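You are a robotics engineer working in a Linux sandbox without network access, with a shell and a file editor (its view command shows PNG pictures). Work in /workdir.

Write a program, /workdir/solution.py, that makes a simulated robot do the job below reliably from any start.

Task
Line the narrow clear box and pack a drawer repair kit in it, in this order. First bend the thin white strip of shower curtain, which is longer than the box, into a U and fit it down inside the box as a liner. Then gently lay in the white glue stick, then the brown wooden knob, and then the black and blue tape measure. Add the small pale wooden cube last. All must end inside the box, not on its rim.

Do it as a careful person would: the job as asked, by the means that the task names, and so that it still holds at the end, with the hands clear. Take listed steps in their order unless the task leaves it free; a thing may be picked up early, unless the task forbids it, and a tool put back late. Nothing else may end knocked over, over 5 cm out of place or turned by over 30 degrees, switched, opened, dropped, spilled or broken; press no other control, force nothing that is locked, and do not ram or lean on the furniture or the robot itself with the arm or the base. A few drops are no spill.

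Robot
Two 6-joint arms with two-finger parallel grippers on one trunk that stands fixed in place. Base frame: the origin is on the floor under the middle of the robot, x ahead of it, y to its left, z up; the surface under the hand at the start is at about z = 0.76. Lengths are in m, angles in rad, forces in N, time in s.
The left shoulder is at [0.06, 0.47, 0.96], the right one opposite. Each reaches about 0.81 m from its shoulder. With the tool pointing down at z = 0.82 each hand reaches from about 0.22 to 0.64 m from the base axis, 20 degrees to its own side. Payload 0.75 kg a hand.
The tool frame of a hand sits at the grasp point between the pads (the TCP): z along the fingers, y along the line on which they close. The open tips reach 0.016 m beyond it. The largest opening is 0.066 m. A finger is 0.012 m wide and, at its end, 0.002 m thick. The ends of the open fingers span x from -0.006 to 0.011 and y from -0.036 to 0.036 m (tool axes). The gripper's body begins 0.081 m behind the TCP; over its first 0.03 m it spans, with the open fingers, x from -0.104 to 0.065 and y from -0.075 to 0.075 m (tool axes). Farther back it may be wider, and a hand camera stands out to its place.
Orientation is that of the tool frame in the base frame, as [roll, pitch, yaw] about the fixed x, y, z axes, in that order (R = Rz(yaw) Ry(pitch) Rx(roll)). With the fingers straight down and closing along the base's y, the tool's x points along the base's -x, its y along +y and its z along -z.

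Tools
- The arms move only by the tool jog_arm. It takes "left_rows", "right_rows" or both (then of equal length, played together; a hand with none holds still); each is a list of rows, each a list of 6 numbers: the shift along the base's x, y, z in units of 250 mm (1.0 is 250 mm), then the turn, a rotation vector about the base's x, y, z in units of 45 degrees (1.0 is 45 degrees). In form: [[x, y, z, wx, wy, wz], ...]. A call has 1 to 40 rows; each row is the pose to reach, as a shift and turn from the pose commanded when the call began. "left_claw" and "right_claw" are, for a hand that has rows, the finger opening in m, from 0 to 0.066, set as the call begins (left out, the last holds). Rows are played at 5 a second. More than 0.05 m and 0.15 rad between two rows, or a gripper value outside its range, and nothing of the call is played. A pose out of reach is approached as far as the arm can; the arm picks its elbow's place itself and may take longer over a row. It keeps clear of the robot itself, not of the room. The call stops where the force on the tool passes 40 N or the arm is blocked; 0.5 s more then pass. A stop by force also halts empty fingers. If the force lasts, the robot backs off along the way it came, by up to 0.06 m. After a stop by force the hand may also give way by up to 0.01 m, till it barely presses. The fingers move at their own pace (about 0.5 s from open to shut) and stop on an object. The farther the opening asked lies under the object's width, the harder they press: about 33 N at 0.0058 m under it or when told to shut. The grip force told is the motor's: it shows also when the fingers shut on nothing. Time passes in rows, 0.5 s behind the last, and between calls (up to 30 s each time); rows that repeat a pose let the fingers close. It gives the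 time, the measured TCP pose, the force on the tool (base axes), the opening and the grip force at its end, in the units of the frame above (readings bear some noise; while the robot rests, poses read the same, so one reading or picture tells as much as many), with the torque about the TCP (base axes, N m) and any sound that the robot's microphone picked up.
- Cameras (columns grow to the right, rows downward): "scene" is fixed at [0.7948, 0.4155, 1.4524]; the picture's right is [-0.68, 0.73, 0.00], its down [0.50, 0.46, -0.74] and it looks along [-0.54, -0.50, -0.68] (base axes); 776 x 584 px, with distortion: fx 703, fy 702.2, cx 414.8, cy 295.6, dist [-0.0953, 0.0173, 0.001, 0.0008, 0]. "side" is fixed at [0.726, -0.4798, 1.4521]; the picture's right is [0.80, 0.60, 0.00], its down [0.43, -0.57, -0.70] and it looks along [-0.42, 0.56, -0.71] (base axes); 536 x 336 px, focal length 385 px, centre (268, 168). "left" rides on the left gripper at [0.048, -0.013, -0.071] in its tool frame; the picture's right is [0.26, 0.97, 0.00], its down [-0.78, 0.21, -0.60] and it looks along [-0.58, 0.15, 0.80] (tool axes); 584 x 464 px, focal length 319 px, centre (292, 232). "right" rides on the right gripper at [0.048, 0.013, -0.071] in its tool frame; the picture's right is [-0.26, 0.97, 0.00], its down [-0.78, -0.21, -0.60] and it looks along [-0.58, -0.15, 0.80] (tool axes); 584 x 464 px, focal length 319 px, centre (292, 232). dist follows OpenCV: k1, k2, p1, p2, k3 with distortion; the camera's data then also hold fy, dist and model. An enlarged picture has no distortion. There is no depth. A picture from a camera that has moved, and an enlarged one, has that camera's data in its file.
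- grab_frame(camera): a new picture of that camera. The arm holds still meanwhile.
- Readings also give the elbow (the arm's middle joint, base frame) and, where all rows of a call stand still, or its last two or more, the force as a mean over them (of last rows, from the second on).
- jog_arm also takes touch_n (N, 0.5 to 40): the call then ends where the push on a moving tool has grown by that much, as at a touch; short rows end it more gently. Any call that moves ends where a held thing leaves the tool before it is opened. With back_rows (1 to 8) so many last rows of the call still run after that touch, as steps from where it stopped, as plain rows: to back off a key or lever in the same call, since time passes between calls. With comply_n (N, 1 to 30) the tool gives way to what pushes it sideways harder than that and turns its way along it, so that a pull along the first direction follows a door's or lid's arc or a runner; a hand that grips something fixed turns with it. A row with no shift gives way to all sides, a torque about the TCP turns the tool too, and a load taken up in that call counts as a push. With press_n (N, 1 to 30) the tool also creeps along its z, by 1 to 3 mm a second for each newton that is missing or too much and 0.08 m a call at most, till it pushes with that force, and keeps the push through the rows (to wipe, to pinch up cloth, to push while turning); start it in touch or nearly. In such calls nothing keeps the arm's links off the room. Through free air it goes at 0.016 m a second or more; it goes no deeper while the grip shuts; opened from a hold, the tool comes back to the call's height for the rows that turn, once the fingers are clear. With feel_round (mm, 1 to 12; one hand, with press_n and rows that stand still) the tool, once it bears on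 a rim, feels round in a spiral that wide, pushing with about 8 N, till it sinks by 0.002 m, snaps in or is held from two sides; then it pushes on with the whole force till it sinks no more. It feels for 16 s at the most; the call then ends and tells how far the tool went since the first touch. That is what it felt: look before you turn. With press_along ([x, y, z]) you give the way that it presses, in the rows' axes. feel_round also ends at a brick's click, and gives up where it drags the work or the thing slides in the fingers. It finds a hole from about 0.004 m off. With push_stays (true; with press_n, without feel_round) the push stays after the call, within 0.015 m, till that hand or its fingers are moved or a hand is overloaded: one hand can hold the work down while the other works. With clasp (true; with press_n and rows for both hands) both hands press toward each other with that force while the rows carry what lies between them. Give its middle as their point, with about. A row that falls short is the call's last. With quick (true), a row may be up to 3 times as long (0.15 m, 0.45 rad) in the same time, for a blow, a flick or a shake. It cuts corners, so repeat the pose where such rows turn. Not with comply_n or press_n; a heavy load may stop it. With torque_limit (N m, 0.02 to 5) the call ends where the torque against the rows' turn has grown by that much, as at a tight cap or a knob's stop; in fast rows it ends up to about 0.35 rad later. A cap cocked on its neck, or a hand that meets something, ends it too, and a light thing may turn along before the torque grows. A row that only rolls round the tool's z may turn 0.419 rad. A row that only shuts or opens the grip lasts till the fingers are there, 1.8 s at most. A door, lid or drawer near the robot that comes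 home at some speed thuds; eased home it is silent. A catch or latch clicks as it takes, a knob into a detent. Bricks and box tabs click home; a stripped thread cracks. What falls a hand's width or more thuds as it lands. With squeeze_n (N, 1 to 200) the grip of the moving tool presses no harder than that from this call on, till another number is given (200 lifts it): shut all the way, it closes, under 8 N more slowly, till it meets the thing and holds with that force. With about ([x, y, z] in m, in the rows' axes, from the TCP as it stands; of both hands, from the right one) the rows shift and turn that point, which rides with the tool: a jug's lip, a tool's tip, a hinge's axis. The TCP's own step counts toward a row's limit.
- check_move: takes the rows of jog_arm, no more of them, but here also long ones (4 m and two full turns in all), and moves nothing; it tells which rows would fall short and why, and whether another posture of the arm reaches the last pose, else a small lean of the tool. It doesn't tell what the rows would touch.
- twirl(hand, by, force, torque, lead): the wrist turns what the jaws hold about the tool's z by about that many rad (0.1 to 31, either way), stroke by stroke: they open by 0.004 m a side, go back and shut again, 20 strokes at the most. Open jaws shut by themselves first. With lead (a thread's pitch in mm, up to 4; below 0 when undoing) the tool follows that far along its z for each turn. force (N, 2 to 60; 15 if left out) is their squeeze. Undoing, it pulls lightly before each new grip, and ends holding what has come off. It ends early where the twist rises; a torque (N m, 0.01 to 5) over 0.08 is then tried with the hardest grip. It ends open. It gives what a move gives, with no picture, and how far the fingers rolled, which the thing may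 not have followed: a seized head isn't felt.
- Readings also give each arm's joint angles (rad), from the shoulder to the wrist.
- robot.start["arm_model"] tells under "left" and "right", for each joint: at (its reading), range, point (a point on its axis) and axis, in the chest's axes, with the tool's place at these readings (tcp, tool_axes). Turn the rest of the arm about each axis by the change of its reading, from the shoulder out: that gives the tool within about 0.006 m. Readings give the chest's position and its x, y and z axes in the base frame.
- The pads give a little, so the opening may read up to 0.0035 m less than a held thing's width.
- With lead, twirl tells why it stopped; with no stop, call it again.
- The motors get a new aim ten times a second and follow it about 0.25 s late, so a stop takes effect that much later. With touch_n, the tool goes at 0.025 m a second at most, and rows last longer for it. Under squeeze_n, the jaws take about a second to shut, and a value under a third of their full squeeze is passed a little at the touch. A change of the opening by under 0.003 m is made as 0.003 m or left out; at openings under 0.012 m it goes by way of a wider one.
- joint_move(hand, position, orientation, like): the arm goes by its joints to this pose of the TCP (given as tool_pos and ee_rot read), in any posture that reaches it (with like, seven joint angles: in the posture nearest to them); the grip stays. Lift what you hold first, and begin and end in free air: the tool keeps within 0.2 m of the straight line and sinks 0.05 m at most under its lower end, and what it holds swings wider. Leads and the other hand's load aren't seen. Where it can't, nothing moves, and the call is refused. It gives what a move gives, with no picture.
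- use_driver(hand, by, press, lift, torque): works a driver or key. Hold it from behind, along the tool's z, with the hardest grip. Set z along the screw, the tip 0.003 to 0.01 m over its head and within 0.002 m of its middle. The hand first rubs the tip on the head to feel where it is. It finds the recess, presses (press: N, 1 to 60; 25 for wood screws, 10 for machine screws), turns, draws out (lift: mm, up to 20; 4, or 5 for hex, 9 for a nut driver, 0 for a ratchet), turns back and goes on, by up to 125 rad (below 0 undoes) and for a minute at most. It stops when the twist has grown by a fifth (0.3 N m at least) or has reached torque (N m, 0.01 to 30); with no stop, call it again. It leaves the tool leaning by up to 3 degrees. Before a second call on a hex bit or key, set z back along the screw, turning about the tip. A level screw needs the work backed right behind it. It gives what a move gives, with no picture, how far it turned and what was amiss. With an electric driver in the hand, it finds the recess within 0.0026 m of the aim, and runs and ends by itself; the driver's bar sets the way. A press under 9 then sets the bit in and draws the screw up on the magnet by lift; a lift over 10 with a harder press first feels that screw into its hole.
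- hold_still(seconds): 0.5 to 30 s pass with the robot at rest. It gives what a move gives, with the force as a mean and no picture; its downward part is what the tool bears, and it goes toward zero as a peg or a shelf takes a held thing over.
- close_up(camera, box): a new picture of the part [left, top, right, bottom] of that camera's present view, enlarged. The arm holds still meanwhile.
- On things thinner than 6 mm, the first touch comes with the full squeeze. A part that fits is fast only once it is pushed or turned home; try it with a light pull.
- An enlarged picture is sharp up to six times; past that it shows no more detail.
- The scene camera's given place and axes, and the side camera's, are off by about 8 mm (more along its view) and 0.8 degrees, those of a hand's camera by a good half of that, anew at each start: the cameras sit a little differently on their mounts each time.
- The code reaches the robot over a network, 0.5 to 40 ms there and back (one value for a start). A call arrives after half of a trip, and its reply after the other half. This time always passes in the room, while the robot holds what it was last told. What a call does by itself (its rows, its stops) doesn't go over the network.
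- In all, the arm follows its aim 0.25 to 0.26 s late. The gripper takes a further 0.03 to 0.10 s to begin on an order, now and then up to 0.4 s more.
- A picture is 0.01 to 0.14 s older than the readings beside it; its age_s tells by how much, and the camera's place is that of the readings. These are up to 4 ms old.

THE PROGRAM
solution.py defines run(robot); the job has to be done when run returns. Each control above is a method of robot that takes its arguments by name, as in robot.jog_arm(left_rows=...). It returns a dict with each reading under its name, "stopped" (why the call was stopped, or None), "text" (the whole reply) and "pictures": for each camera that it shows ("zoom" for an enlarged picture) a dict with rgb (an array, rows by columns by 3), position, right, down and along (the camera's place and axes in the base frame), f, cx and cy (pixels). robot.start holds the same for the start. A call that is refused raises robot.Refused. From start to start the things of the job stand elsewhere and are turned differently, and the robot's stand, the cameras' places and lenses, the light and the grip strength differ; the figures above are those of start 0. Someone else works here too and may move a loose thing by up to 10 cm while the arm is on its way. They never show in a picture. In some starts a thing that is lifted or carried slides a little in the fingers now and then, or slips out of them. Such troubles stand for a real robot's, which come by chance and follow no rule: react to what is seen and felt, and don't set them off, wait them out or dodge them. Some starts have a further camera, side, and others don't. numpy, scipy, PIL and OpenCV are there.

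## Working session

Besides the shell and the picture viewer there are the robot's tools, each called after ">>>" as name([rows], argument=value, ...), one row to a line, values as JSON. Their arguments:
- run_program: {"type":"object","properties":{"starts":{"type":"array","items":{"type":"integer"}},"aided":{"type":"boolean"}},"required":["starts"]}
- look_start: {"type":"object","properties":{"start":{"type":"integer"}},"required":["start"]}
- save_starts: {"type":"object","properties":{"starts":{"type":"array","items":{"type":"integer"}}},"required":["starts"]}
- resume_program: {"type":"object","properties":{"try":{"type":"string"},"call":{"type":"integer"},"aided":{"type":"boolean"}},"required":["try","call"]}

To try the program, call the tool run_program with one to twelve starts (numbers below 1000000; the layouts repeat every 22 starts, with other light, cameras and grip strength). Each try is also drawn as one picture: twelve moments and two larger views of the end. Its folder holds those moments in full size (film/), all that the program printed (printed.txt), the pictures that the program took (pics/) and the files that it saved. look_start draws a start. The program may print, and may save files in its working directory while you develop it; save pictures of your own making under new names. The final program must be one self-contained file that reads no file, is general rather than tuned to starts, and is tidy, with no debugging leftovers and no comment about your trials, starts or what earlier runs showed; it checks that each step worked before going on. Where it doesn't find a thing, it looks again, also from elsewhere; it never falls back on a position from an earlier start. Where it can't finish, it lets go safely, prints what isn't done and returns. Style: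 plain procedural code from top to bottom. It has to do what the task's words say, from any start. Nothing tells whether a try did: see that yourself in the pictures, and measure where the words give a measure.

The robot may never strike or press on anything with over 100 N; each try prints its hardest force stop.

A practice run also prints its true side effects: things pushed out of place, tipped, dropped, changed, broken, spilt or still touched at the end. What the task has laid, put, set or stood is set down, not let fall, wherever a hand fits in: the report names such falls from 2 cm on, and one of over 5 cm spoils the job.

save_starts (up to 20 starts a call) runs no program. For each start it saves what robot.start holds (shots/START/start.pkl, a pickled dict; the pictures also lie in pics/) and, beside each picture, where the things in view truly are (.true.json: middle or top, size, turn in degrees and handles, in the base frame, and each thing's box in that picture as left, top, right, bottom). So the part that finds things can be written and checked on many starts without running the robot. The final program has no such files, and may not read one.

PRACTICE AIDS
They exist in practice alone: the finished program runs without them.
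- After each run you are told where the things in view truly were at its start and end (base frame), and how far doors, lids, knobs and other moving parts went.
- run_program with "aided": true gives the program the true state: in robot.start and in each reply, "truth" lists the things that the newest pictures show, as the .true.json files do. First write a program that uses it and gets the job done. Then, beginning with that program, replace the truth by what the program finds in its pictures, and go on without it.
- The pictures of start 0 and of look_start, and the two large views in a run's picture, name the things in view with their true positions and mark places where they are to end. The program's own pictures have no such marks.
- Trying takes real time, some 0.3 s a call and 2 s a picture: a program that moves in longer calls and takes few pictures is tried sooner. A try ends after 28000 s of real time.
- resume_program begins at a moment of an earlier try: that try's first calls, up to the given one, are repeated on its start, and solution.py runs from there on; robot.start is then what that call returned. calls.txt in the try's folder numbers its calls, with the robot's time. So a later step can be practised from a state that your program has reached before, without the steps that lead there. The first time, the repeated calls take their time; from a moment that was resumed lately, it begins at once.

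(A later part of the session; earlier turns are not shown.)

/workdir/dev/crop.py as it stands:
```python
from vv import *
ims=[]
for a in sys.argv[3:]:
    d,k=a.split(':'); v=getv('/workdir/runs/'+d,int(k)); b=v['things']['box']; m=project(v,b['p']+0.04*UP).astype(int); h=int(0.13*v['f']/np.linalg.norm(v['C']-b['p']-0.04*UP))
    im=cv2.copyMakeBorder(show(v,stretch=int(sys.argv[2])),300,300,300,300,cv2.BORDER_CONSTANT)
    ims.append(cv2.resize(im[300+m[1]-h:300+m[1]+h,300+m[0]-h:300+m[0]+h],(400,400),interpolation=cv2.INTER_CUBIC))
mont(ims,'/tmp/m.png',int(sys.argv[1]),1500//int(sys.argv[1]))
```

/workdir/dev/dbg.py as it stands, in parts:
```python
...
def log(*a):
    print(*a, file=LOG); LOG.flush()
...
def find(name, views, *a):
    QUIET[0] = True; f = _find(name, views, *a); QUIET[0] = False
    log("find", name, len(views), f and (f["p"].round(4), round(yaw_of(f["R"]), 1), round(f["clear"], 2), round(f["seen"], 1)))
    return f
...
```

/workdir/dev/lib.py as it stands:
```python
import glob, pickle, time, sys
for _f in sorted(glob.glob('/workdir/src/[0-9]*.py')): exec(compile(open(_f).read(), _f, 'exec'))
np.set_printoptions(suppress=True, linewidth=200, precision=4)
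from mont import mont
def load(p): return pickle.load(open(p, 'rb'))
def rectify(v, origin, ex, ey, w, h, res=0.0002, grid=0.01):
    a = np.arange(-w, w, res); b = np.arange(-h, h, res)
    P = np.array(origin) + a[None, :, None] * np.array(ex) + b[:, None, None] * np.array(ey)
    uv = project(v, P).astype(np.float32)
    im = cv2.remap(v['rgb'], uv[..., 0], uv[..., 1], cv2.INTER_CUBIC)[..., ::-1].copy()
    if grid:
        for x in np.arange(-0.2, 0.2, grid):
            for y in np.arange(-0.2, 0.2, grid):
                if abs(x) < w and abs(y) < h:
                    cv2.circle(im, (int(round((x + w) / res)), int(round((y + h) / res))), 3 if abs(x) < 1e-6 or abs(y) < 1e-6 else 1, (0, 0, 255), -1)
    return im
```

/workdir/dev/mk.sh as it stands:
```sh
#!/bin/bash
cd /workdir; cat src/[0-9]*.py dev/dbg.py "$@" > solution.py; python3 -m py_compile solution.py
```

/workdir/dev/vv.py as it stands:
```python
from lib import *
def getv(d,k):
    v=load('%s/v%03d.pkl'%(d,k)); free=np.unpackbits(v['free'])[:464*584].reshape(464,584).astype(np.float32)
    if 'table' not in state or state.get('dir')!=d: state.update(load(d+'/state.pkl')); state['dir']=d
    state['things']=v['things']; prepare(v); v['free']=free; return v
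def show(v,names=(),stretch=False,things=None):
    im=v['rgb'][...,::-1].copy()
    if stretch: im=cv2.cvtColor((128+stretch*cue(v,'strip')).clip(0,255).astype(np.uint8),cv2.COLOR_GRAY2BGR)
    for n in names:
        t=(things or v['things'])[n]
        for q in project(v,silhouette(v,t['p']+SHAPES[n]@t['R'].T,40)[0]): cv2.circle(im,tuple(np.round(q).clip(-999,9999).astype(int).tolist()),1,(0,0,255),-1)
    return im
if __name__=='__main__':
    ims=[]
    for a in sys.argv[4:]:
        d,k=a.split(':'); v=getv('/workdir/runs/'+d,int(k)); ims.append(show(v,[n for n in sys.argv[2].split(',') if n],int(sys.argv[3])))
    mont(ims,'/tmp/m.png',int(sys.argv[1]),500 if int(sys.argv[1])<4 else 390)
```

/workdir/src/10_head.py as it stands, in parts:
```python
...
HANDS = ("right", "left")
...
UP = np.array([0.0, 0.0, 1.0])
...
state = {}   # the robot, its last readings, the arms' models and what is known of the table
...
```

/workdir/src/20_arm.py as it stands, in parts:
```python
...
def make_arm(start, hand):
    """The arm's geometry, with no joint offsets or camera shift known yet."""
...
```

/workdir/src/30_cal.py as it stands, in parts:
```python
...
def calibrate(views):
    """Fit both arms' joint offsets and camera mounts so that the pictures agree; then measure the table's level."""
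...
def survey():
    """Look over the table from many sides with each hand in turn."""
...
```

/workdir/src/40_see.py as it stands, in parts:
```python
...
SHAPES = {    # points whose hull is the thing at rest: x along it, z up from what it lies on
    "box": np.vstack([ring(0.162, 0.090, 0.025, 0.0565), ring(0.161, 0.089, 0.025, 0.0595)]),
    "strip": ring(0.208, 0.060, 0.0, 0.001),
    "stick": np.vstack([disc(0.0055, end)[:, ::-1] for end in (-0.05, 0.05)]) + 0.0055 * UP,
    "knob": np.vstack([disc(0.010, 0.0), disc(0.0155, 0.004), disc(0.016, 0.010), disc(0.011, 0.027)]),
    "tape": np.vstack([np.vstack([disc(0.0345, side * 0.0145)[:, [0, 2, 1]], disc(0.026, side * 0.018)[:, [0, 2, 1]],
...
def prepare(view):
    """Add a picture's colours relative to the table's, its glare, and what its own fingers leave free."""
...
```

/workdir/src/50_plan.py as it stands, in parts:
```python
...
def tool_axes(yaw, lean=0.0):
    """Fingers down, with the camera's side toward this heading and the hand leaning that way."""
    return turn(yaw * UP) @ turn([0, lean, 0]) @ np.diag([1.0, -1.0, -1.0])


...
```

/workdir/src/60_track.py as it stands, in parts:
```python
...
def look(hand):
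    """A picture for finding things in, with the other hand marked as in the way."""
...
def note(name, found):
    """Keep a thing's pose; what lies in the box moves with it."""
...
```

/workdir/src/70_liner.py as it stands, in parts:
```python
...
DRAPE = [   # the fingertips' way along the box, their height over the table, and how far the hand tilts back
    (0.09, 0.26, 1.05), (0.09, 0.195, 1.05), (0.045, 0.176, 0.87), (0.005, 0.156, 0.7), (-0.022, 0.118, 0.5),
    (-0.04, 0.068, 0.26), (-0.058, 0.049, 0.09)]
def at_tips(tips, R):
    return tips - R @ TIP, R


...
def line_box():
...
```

View /tmp/m.png

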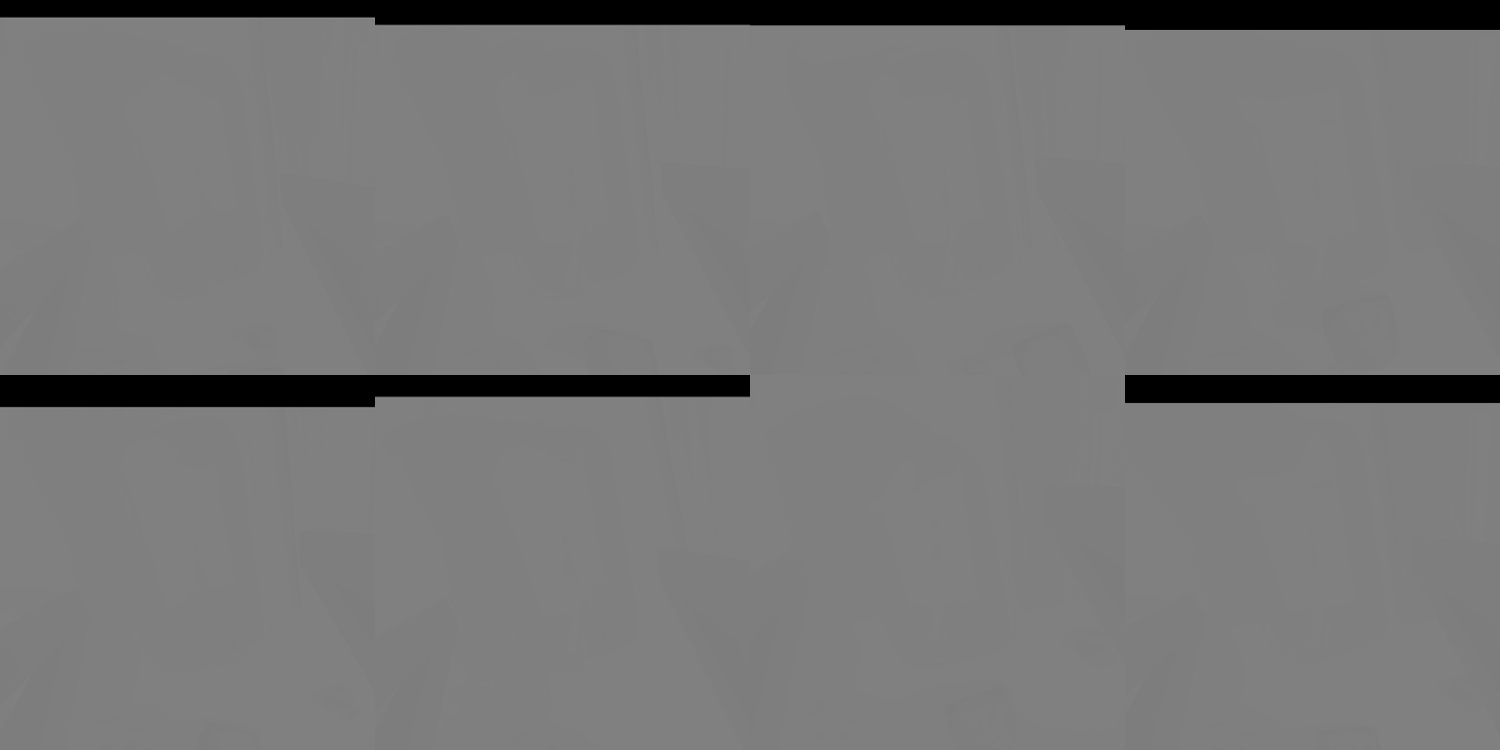

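```bash
cd /workdir/dev; OMP_NUM_THREADS=1 python3 crop.py 4 200 029_start13:7 029_start19:6 029_start22:6 029_start17:5 029_start11:12 029_start15:11 029_start18:6 029_start23:5
```

```text
(no output)
```

View /tmp/m.png

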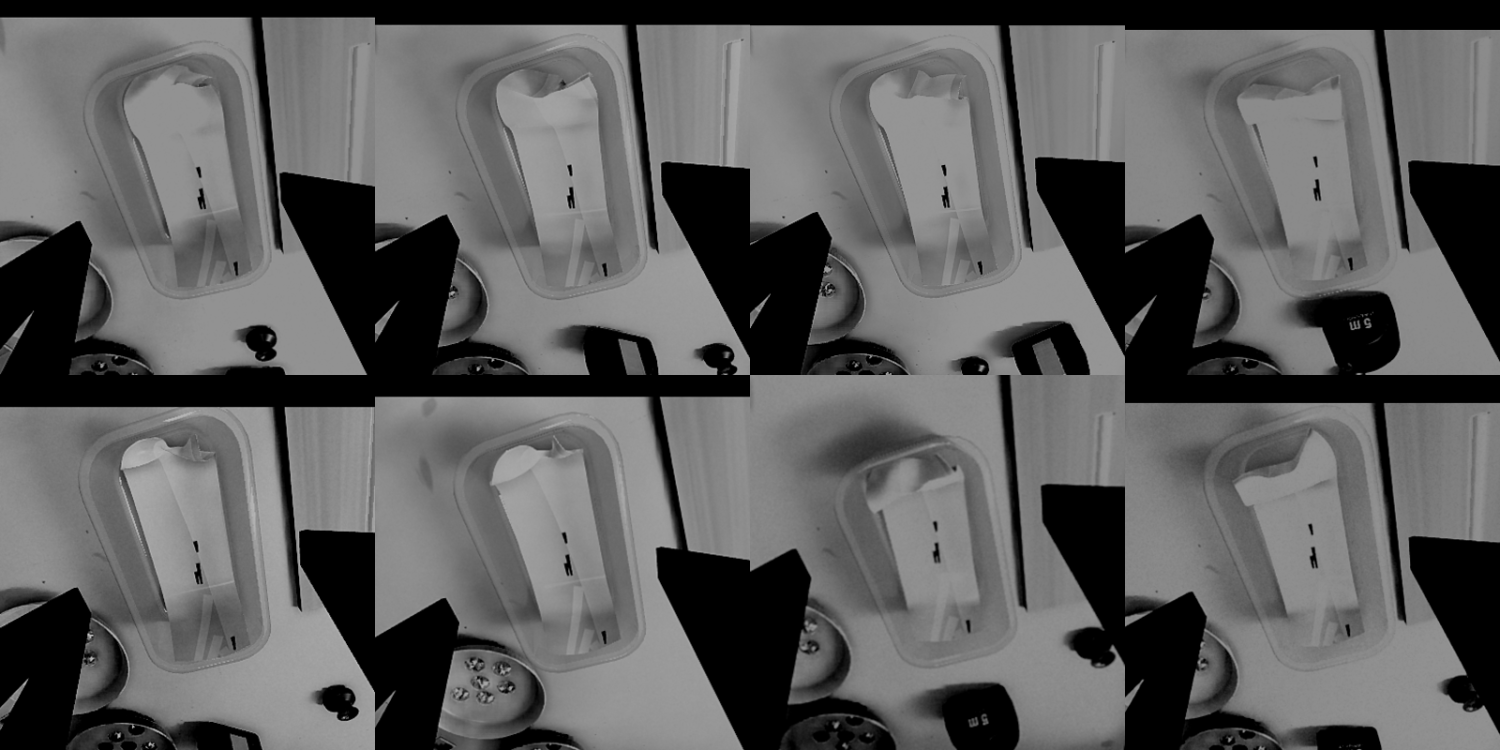

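```bash
cd /workdir/dev; cat t9.py; OMP_NUM_THREADS=1 python3 - <<'EOF'
from vv import *
import json
for s in (13,19,22,17,10,11,15,18,23,16,24,25):
    d='/workdir/runs/029_start%d'%s; F=sorted(glob.glob(d+'/v*.pkl')); V=[load(f) for f in F]
    V=[v for v in V if v['cur']=='strip']
    out=[]
    for v in V[-4:-1]:
        T=v['truth']; t=T.get('shower curtain scrap'); b=T['ring box']
        if not t: continue
        key=[k for k in t if 'corner' in k][0]
        c=np.array(t[key]); ya=np.radians(b['yaw']); a=np.array([np.cos(ya),np.sin(ya),0]); a*=np.sign(a[1]); x=np.cross(a,UP)
        L=np.c_[(c-b['centre'])@a,(c-b['centre'])@x,c[:,2]-0.76]*1e3
        out.append(' '.join('(%d,%d,%d)'%tuple(l) for l in L))
    print(s,' | '.join(out))
EOF
```

```text
from lib import *
for d in sorted(glob.glob('/workdir/runs/'+sys.argv[1])):
    print(d[-11:]); o=''
    for f in sorted(glob.glob(d+'/v*.pkl')):
        v=load(f); T=v['truth']
        if v['cur']=='strip' and (v['held'] or 'strip' not in v['things']) and 'ring box' in T and 'shower curtain scrap' in T and (v['held'] or v['hand']=='left'):
            b=T['ring box']; B=turn(np.radians(b['yaw']%180)*UP); c=(np.array(T['shower curtain scrap']['own_corners'])-[*b['centre'][:2],0.76])@B*1e3
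            p,R,g=v['tools']['right']; ob=v['things']['box']; tip=(p+R@TIP-ob['p'])@ob['R']*1e3*([1,1,1] if ob['R'][1,0]>0 else [-1,-1,1])
            if not v['held'] or abs(tip[1])<30:
                e=c[3]-c[2]; m=c[2:].mean(0)
                if tip[2]>240: o+='\n'
                o+=' %s|%d,%d,%d t%d'%(f[-6:-4],*m,np.degrees(np.arctan2(e[0],e[1])))
                if not v['held']: o+=' HELD END %s top %s'%(c[:2].round(0).astype(int).tolist(),T['shower curtain scrap']['top_z'])
    print(o)
13 (-12,17,142) (91,19,1) (93,-40,4) (5,-28,150) | (-49,17,46) (102,22,13) (100,-37,14) (-38,-27,69) | (-66,20,22) (67,25,59) (63,-30,61) (-61,-30,43)
19 (-8,19,151) (91,25,9) (93,-34,10) (-6,-26,160) | (-51,21,56) (108,25,26) (104,-34,25) (-52,-28,58) | (63,29,60) (67,-26,58) (-62,-29,48) (-68,20,37)
22 (-9,15,150) (92,23,9) (93,-36,11) (-7,-27,163) | (-59,10,51) (105,17,14) (101,-42,18) (-42,-32,64) | (64,29,61) (67,-26,58) (-60,-31,47) (-67,22,37)
17 (93,41,15) (95,-18,11) (-10,-28,143) (-5,22,147) | (-58,18,50) (109,33,26) (106,-26,27) (-57,-23,55) | (61,31,53) (68,-24,51) (-60,-31,44) (-64,25,46)
10 (0,30,134) (88,42,10) (95,-17,9) (-13,-16,144) | (-48,25,52) (103,42,25) (109,-17,24) (-57,-15,62) | (-67,21,34) (61,31,56) (67,-23,52) (-73,-19,56)
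11 (-9,17,157) (92,22,8) (93,-37,12) (-9,-20,158) | (-50,17,72) (102,23,13) (100,-36,14) (-48,-20,64) | (66,27,60) (65,-28,61) (-67,-21,40) (-67,20,36)
15 (91,33,12) (92,-27,11) (-3,-25,158) (-5,24,159) | (107,33,26) (105,-26,24) (-47,-25,74) (-53,19,70) | (63,29,55) (65,-26,53) (-59,-28,35) (-69,16,52)
18 (-2,28,144) (94,34,17) (92,-25,14) (-10,-19,156) | (106,40,26) (108,-19,24) (-54,-23,57) (-60,19,52) | (-66,22,36) (58,32,46) (68,-22,45) (-74,-18,60)
23 (91,34,11) (93,-25,10) (-8,-20,151) (-6,24,149) | (107,34,26) (106,-25,24) (-52,-21,59) (-56,22,51) | (60,30,48) (67,-24,45) (-72,-18,48) (-60,30,49)
16 (91,31,12) (92,-27,12) (-20,-16,155) (-2,27,153) | (109,24,27) (105,-35,28) (-61,-19,73) (-50,26,61) | (62,27,43) (63,-27,47) (-74,-20,61) (-63,27,46)
24 (93,19,9) (92,-40,11) (-13,-27,170) (-5,17,161) | (104,19,13) (100,-40,15) (-49,-25,84) (-45,19,73) | (60,31,56) (68,-23,54) (-54,-33,30) (-70,20,48)
25 (-8,24,137) (89,37,10) (93,-22,9) (-5,-20,149) | (-63,15,57) (106,37,26) (106,-23,24) (-50,-21,62) | (-72,18,49) (61,29,55) (66,-26,53) (-70,-17,33)
```

```bash
cd /workdir/dev; cat > t10.py <<'EOF'
from vv import *
for d in sorted(glob.glob('/workdir/runs/'+sys.argv[1])):
    F=sorted(glob.glob(d+'/v*.pkl')); V=[load(f) for f in F]
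    out={}
    for v in V:
        T=v['truth']
        if not T or 'ring box' not in T or 'shower curtain scrap' not in T or v['held'] or (v['cur']=='strip' and v is not [w for w in V if w['cur']=='strip'][-2]): continue
        t=T['shower curtain scrap']; b=T['ring box']
        c=np.array(t['own_corners']); ya=np.radians(b['yaw']); a=np.array([np.cos(ya),np.sin(ya),0]); a*=np.sign(a[1]); x=np.cross(a,UP)
        L=np.c_[(c-b['centre'])@a,(c-b['centre'])@x,c[:,2]-0.76]*1e3
        L=L[np.lexsort((L[:,1],L[:,0]>0))]
        out[v['cur']]='%d/%d %d/%d far %d'%(L[0,0],L[0,2],L[1,0],L[1,2],L[2:,2].mean())
    print(d.split('start')[1],' | '.join(k[:5]+' '+o for k,o in out.items()))
EOF
OMP_NUM_THREADS=1 python3 t10.py '029*'
```

```text
10 strip -73/56 -68/26 far 54 | stick -72/50 -63/14 far 46 | knob -71/45 -63/8 far 46 | tape -71/37 -57/5 far 45 | cube -70/37 -57/5 far 45
11 strip -67/40 -72/47 far 61 | stick -70/38 -71/44 far 56 | knob -71/37 -71/43 far 56 | tape -71/37 -71/43 far 51 | cube -71/37 -70/43 far 51
13 strip -61/43 -70/4 far 60 | stick -59/36 -70/4 far 56 | knob -63/36 -70/4 far 57 | tape -63/36 -70/4 far 55 | cube -63/36 -70/4 far 55
15 strip -73/51 -73/56 far 54 | stick -73/47 -72/52 far 46 | knob -73/46 -72/51 far 47 | tape -72/47 -72/52 far 37 | cube -72/47 -72/52 far 37
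16 strip -74/61 -68/23 far 45 | stick -73/56 -67/16 far 39 | knob -73/55 -68/14 far 38 | tape -73/55 -68/14 far 37 | cube -72/55 -68/14 far 37
17 strip -57/36 -67/21 far 52 | stick -49/22 -70/8 far 45 | knob -53/23 -67/6 far 45 | tape -53/24 -66/5 far 39 | cube -54/24 -66/5 far 40
18 strip -74/60 -69/28 far 45 | stick -63/57 -74/58 far 38 | knob -58/55 -73/60 far 39 | tape -59/56 -73/59 far 38 | cube -59/56 -74/59 far 38
19 strip -58/40 -71/17 far 59 | stick -53/15 -70/4 far 53 | knob -56/19 -69/4 far 53 | tape -55/19 -68/4 far 52 | cube -55/19 -68/4 far 52
22 strip -60/47 -71/17 far 60 | stick -58/19 -67/4 far 56 | knob -62/19 -63/4 far 56 | tape -62/19 -64/4 far 54 | cube -61/19 -64/4 far 54
23 strip -71/31 -58/31 far 46 | stick -69/53 -72/60 far 38 | knob -72/55 -65/59 far 39 | tape -73/54 -65/58 far 39 | cube -73/53 -65/58 far 39
24 strip -61/61 -73/55 far 55 | stick -62/57 -73/51 far 46 | knob -60/52 -72/50 far 46 | tape -59/52 -72/50 far 45 | cube -59/52 -72/50 far 45
25 strip -68/25 -72/49 far 54 | stick -67/42 -69/51 far 46 | knob -68/42 -69/50 far 47 | tape -69/42 -69/51 far 42 | cube -69/42 -69/51 far 42
```

```bash
cd /workdir; ls runs/029_start13 | head -30 | tr '\n' ' '; cat > dev/e20.py <<'EOF'

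import re
S = int(re.findall(r"start(\d+)", os.getcwd() + " " + os.path.realpath("log.txt"))[-1]) if "start" in os.getcwd() else None
def main(robot):
    global DRAPE, PINCH, pinch_pose, plan_liner, drape
    state.update(robot=robot, reply=robot.start, things={}, packed=[], held=None)
    log("cwd", os.getcwd())
    for hand in HANDS: state[hand] = make_arm(robot.start, hand)
    views = survey(); calibrate(views); views = [prepare(view) for view in views]
    for name in SHAPES:
        found = find(name, views)
        if found: note(name, found)
    V = S % 3 if S is not None else int(robot.start["left_tool_pos"][0] * 1e4) % 3
    log("VARIANT", V)
    if V == 0:
        DRAPE[-1] = (-0.056, 0.057, 0.09)
    if V == 1:
        PINCH = 0.018
        def pinch_pose(end, flip, lean):
            strip = state["things"]["strip"]
            along = end * strip["R"][:, 0]
            R = tool_axes(np.arctan2(along[1], along[0]) + flip * np.pi / 2, lean)
            return at_tips(strip["p"] - along * (0.099 - PINCH / 2) + 0.005 * abs(np.sin(lean)) * UP, R)
        DRAPE[:] = [(a, h + 0.008, t) for a, h, t in DRAPE[:-1]] + [(-0.058, 0.061, 0.09)]
    if V == 2:
        DRAPE[-1] = (-0.060, 0.054, 0.09)
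        plan_liner = lambda: ("right", 1, -1, 0.35)
        d0 = drape
        drape = lambda hand, flip, lean: d0(hand, 1, lean)
    line_box()
    CUR[0] = "after"
    robot.hold_still(seconds=15); look("right")
_run = main
EOF
dev/mk.sh dev/e20.py
```

```text
calls.txt film film.png log.txt pics printed.txt solution.py state.pkl state_cube.pkl state_knob.pkl state_stick.pkl state_strip.pkl state_tape.pkl survey.pkl v001.pkl v002.pkl v003.pkl v004.pkl v005.pkl v006.pkl v007.pkl v008.pkl v009.pkl v010.pkl v011.pkl v012.pkl v013.pkl v014.pkl v015.pkl v016.pkl 
```

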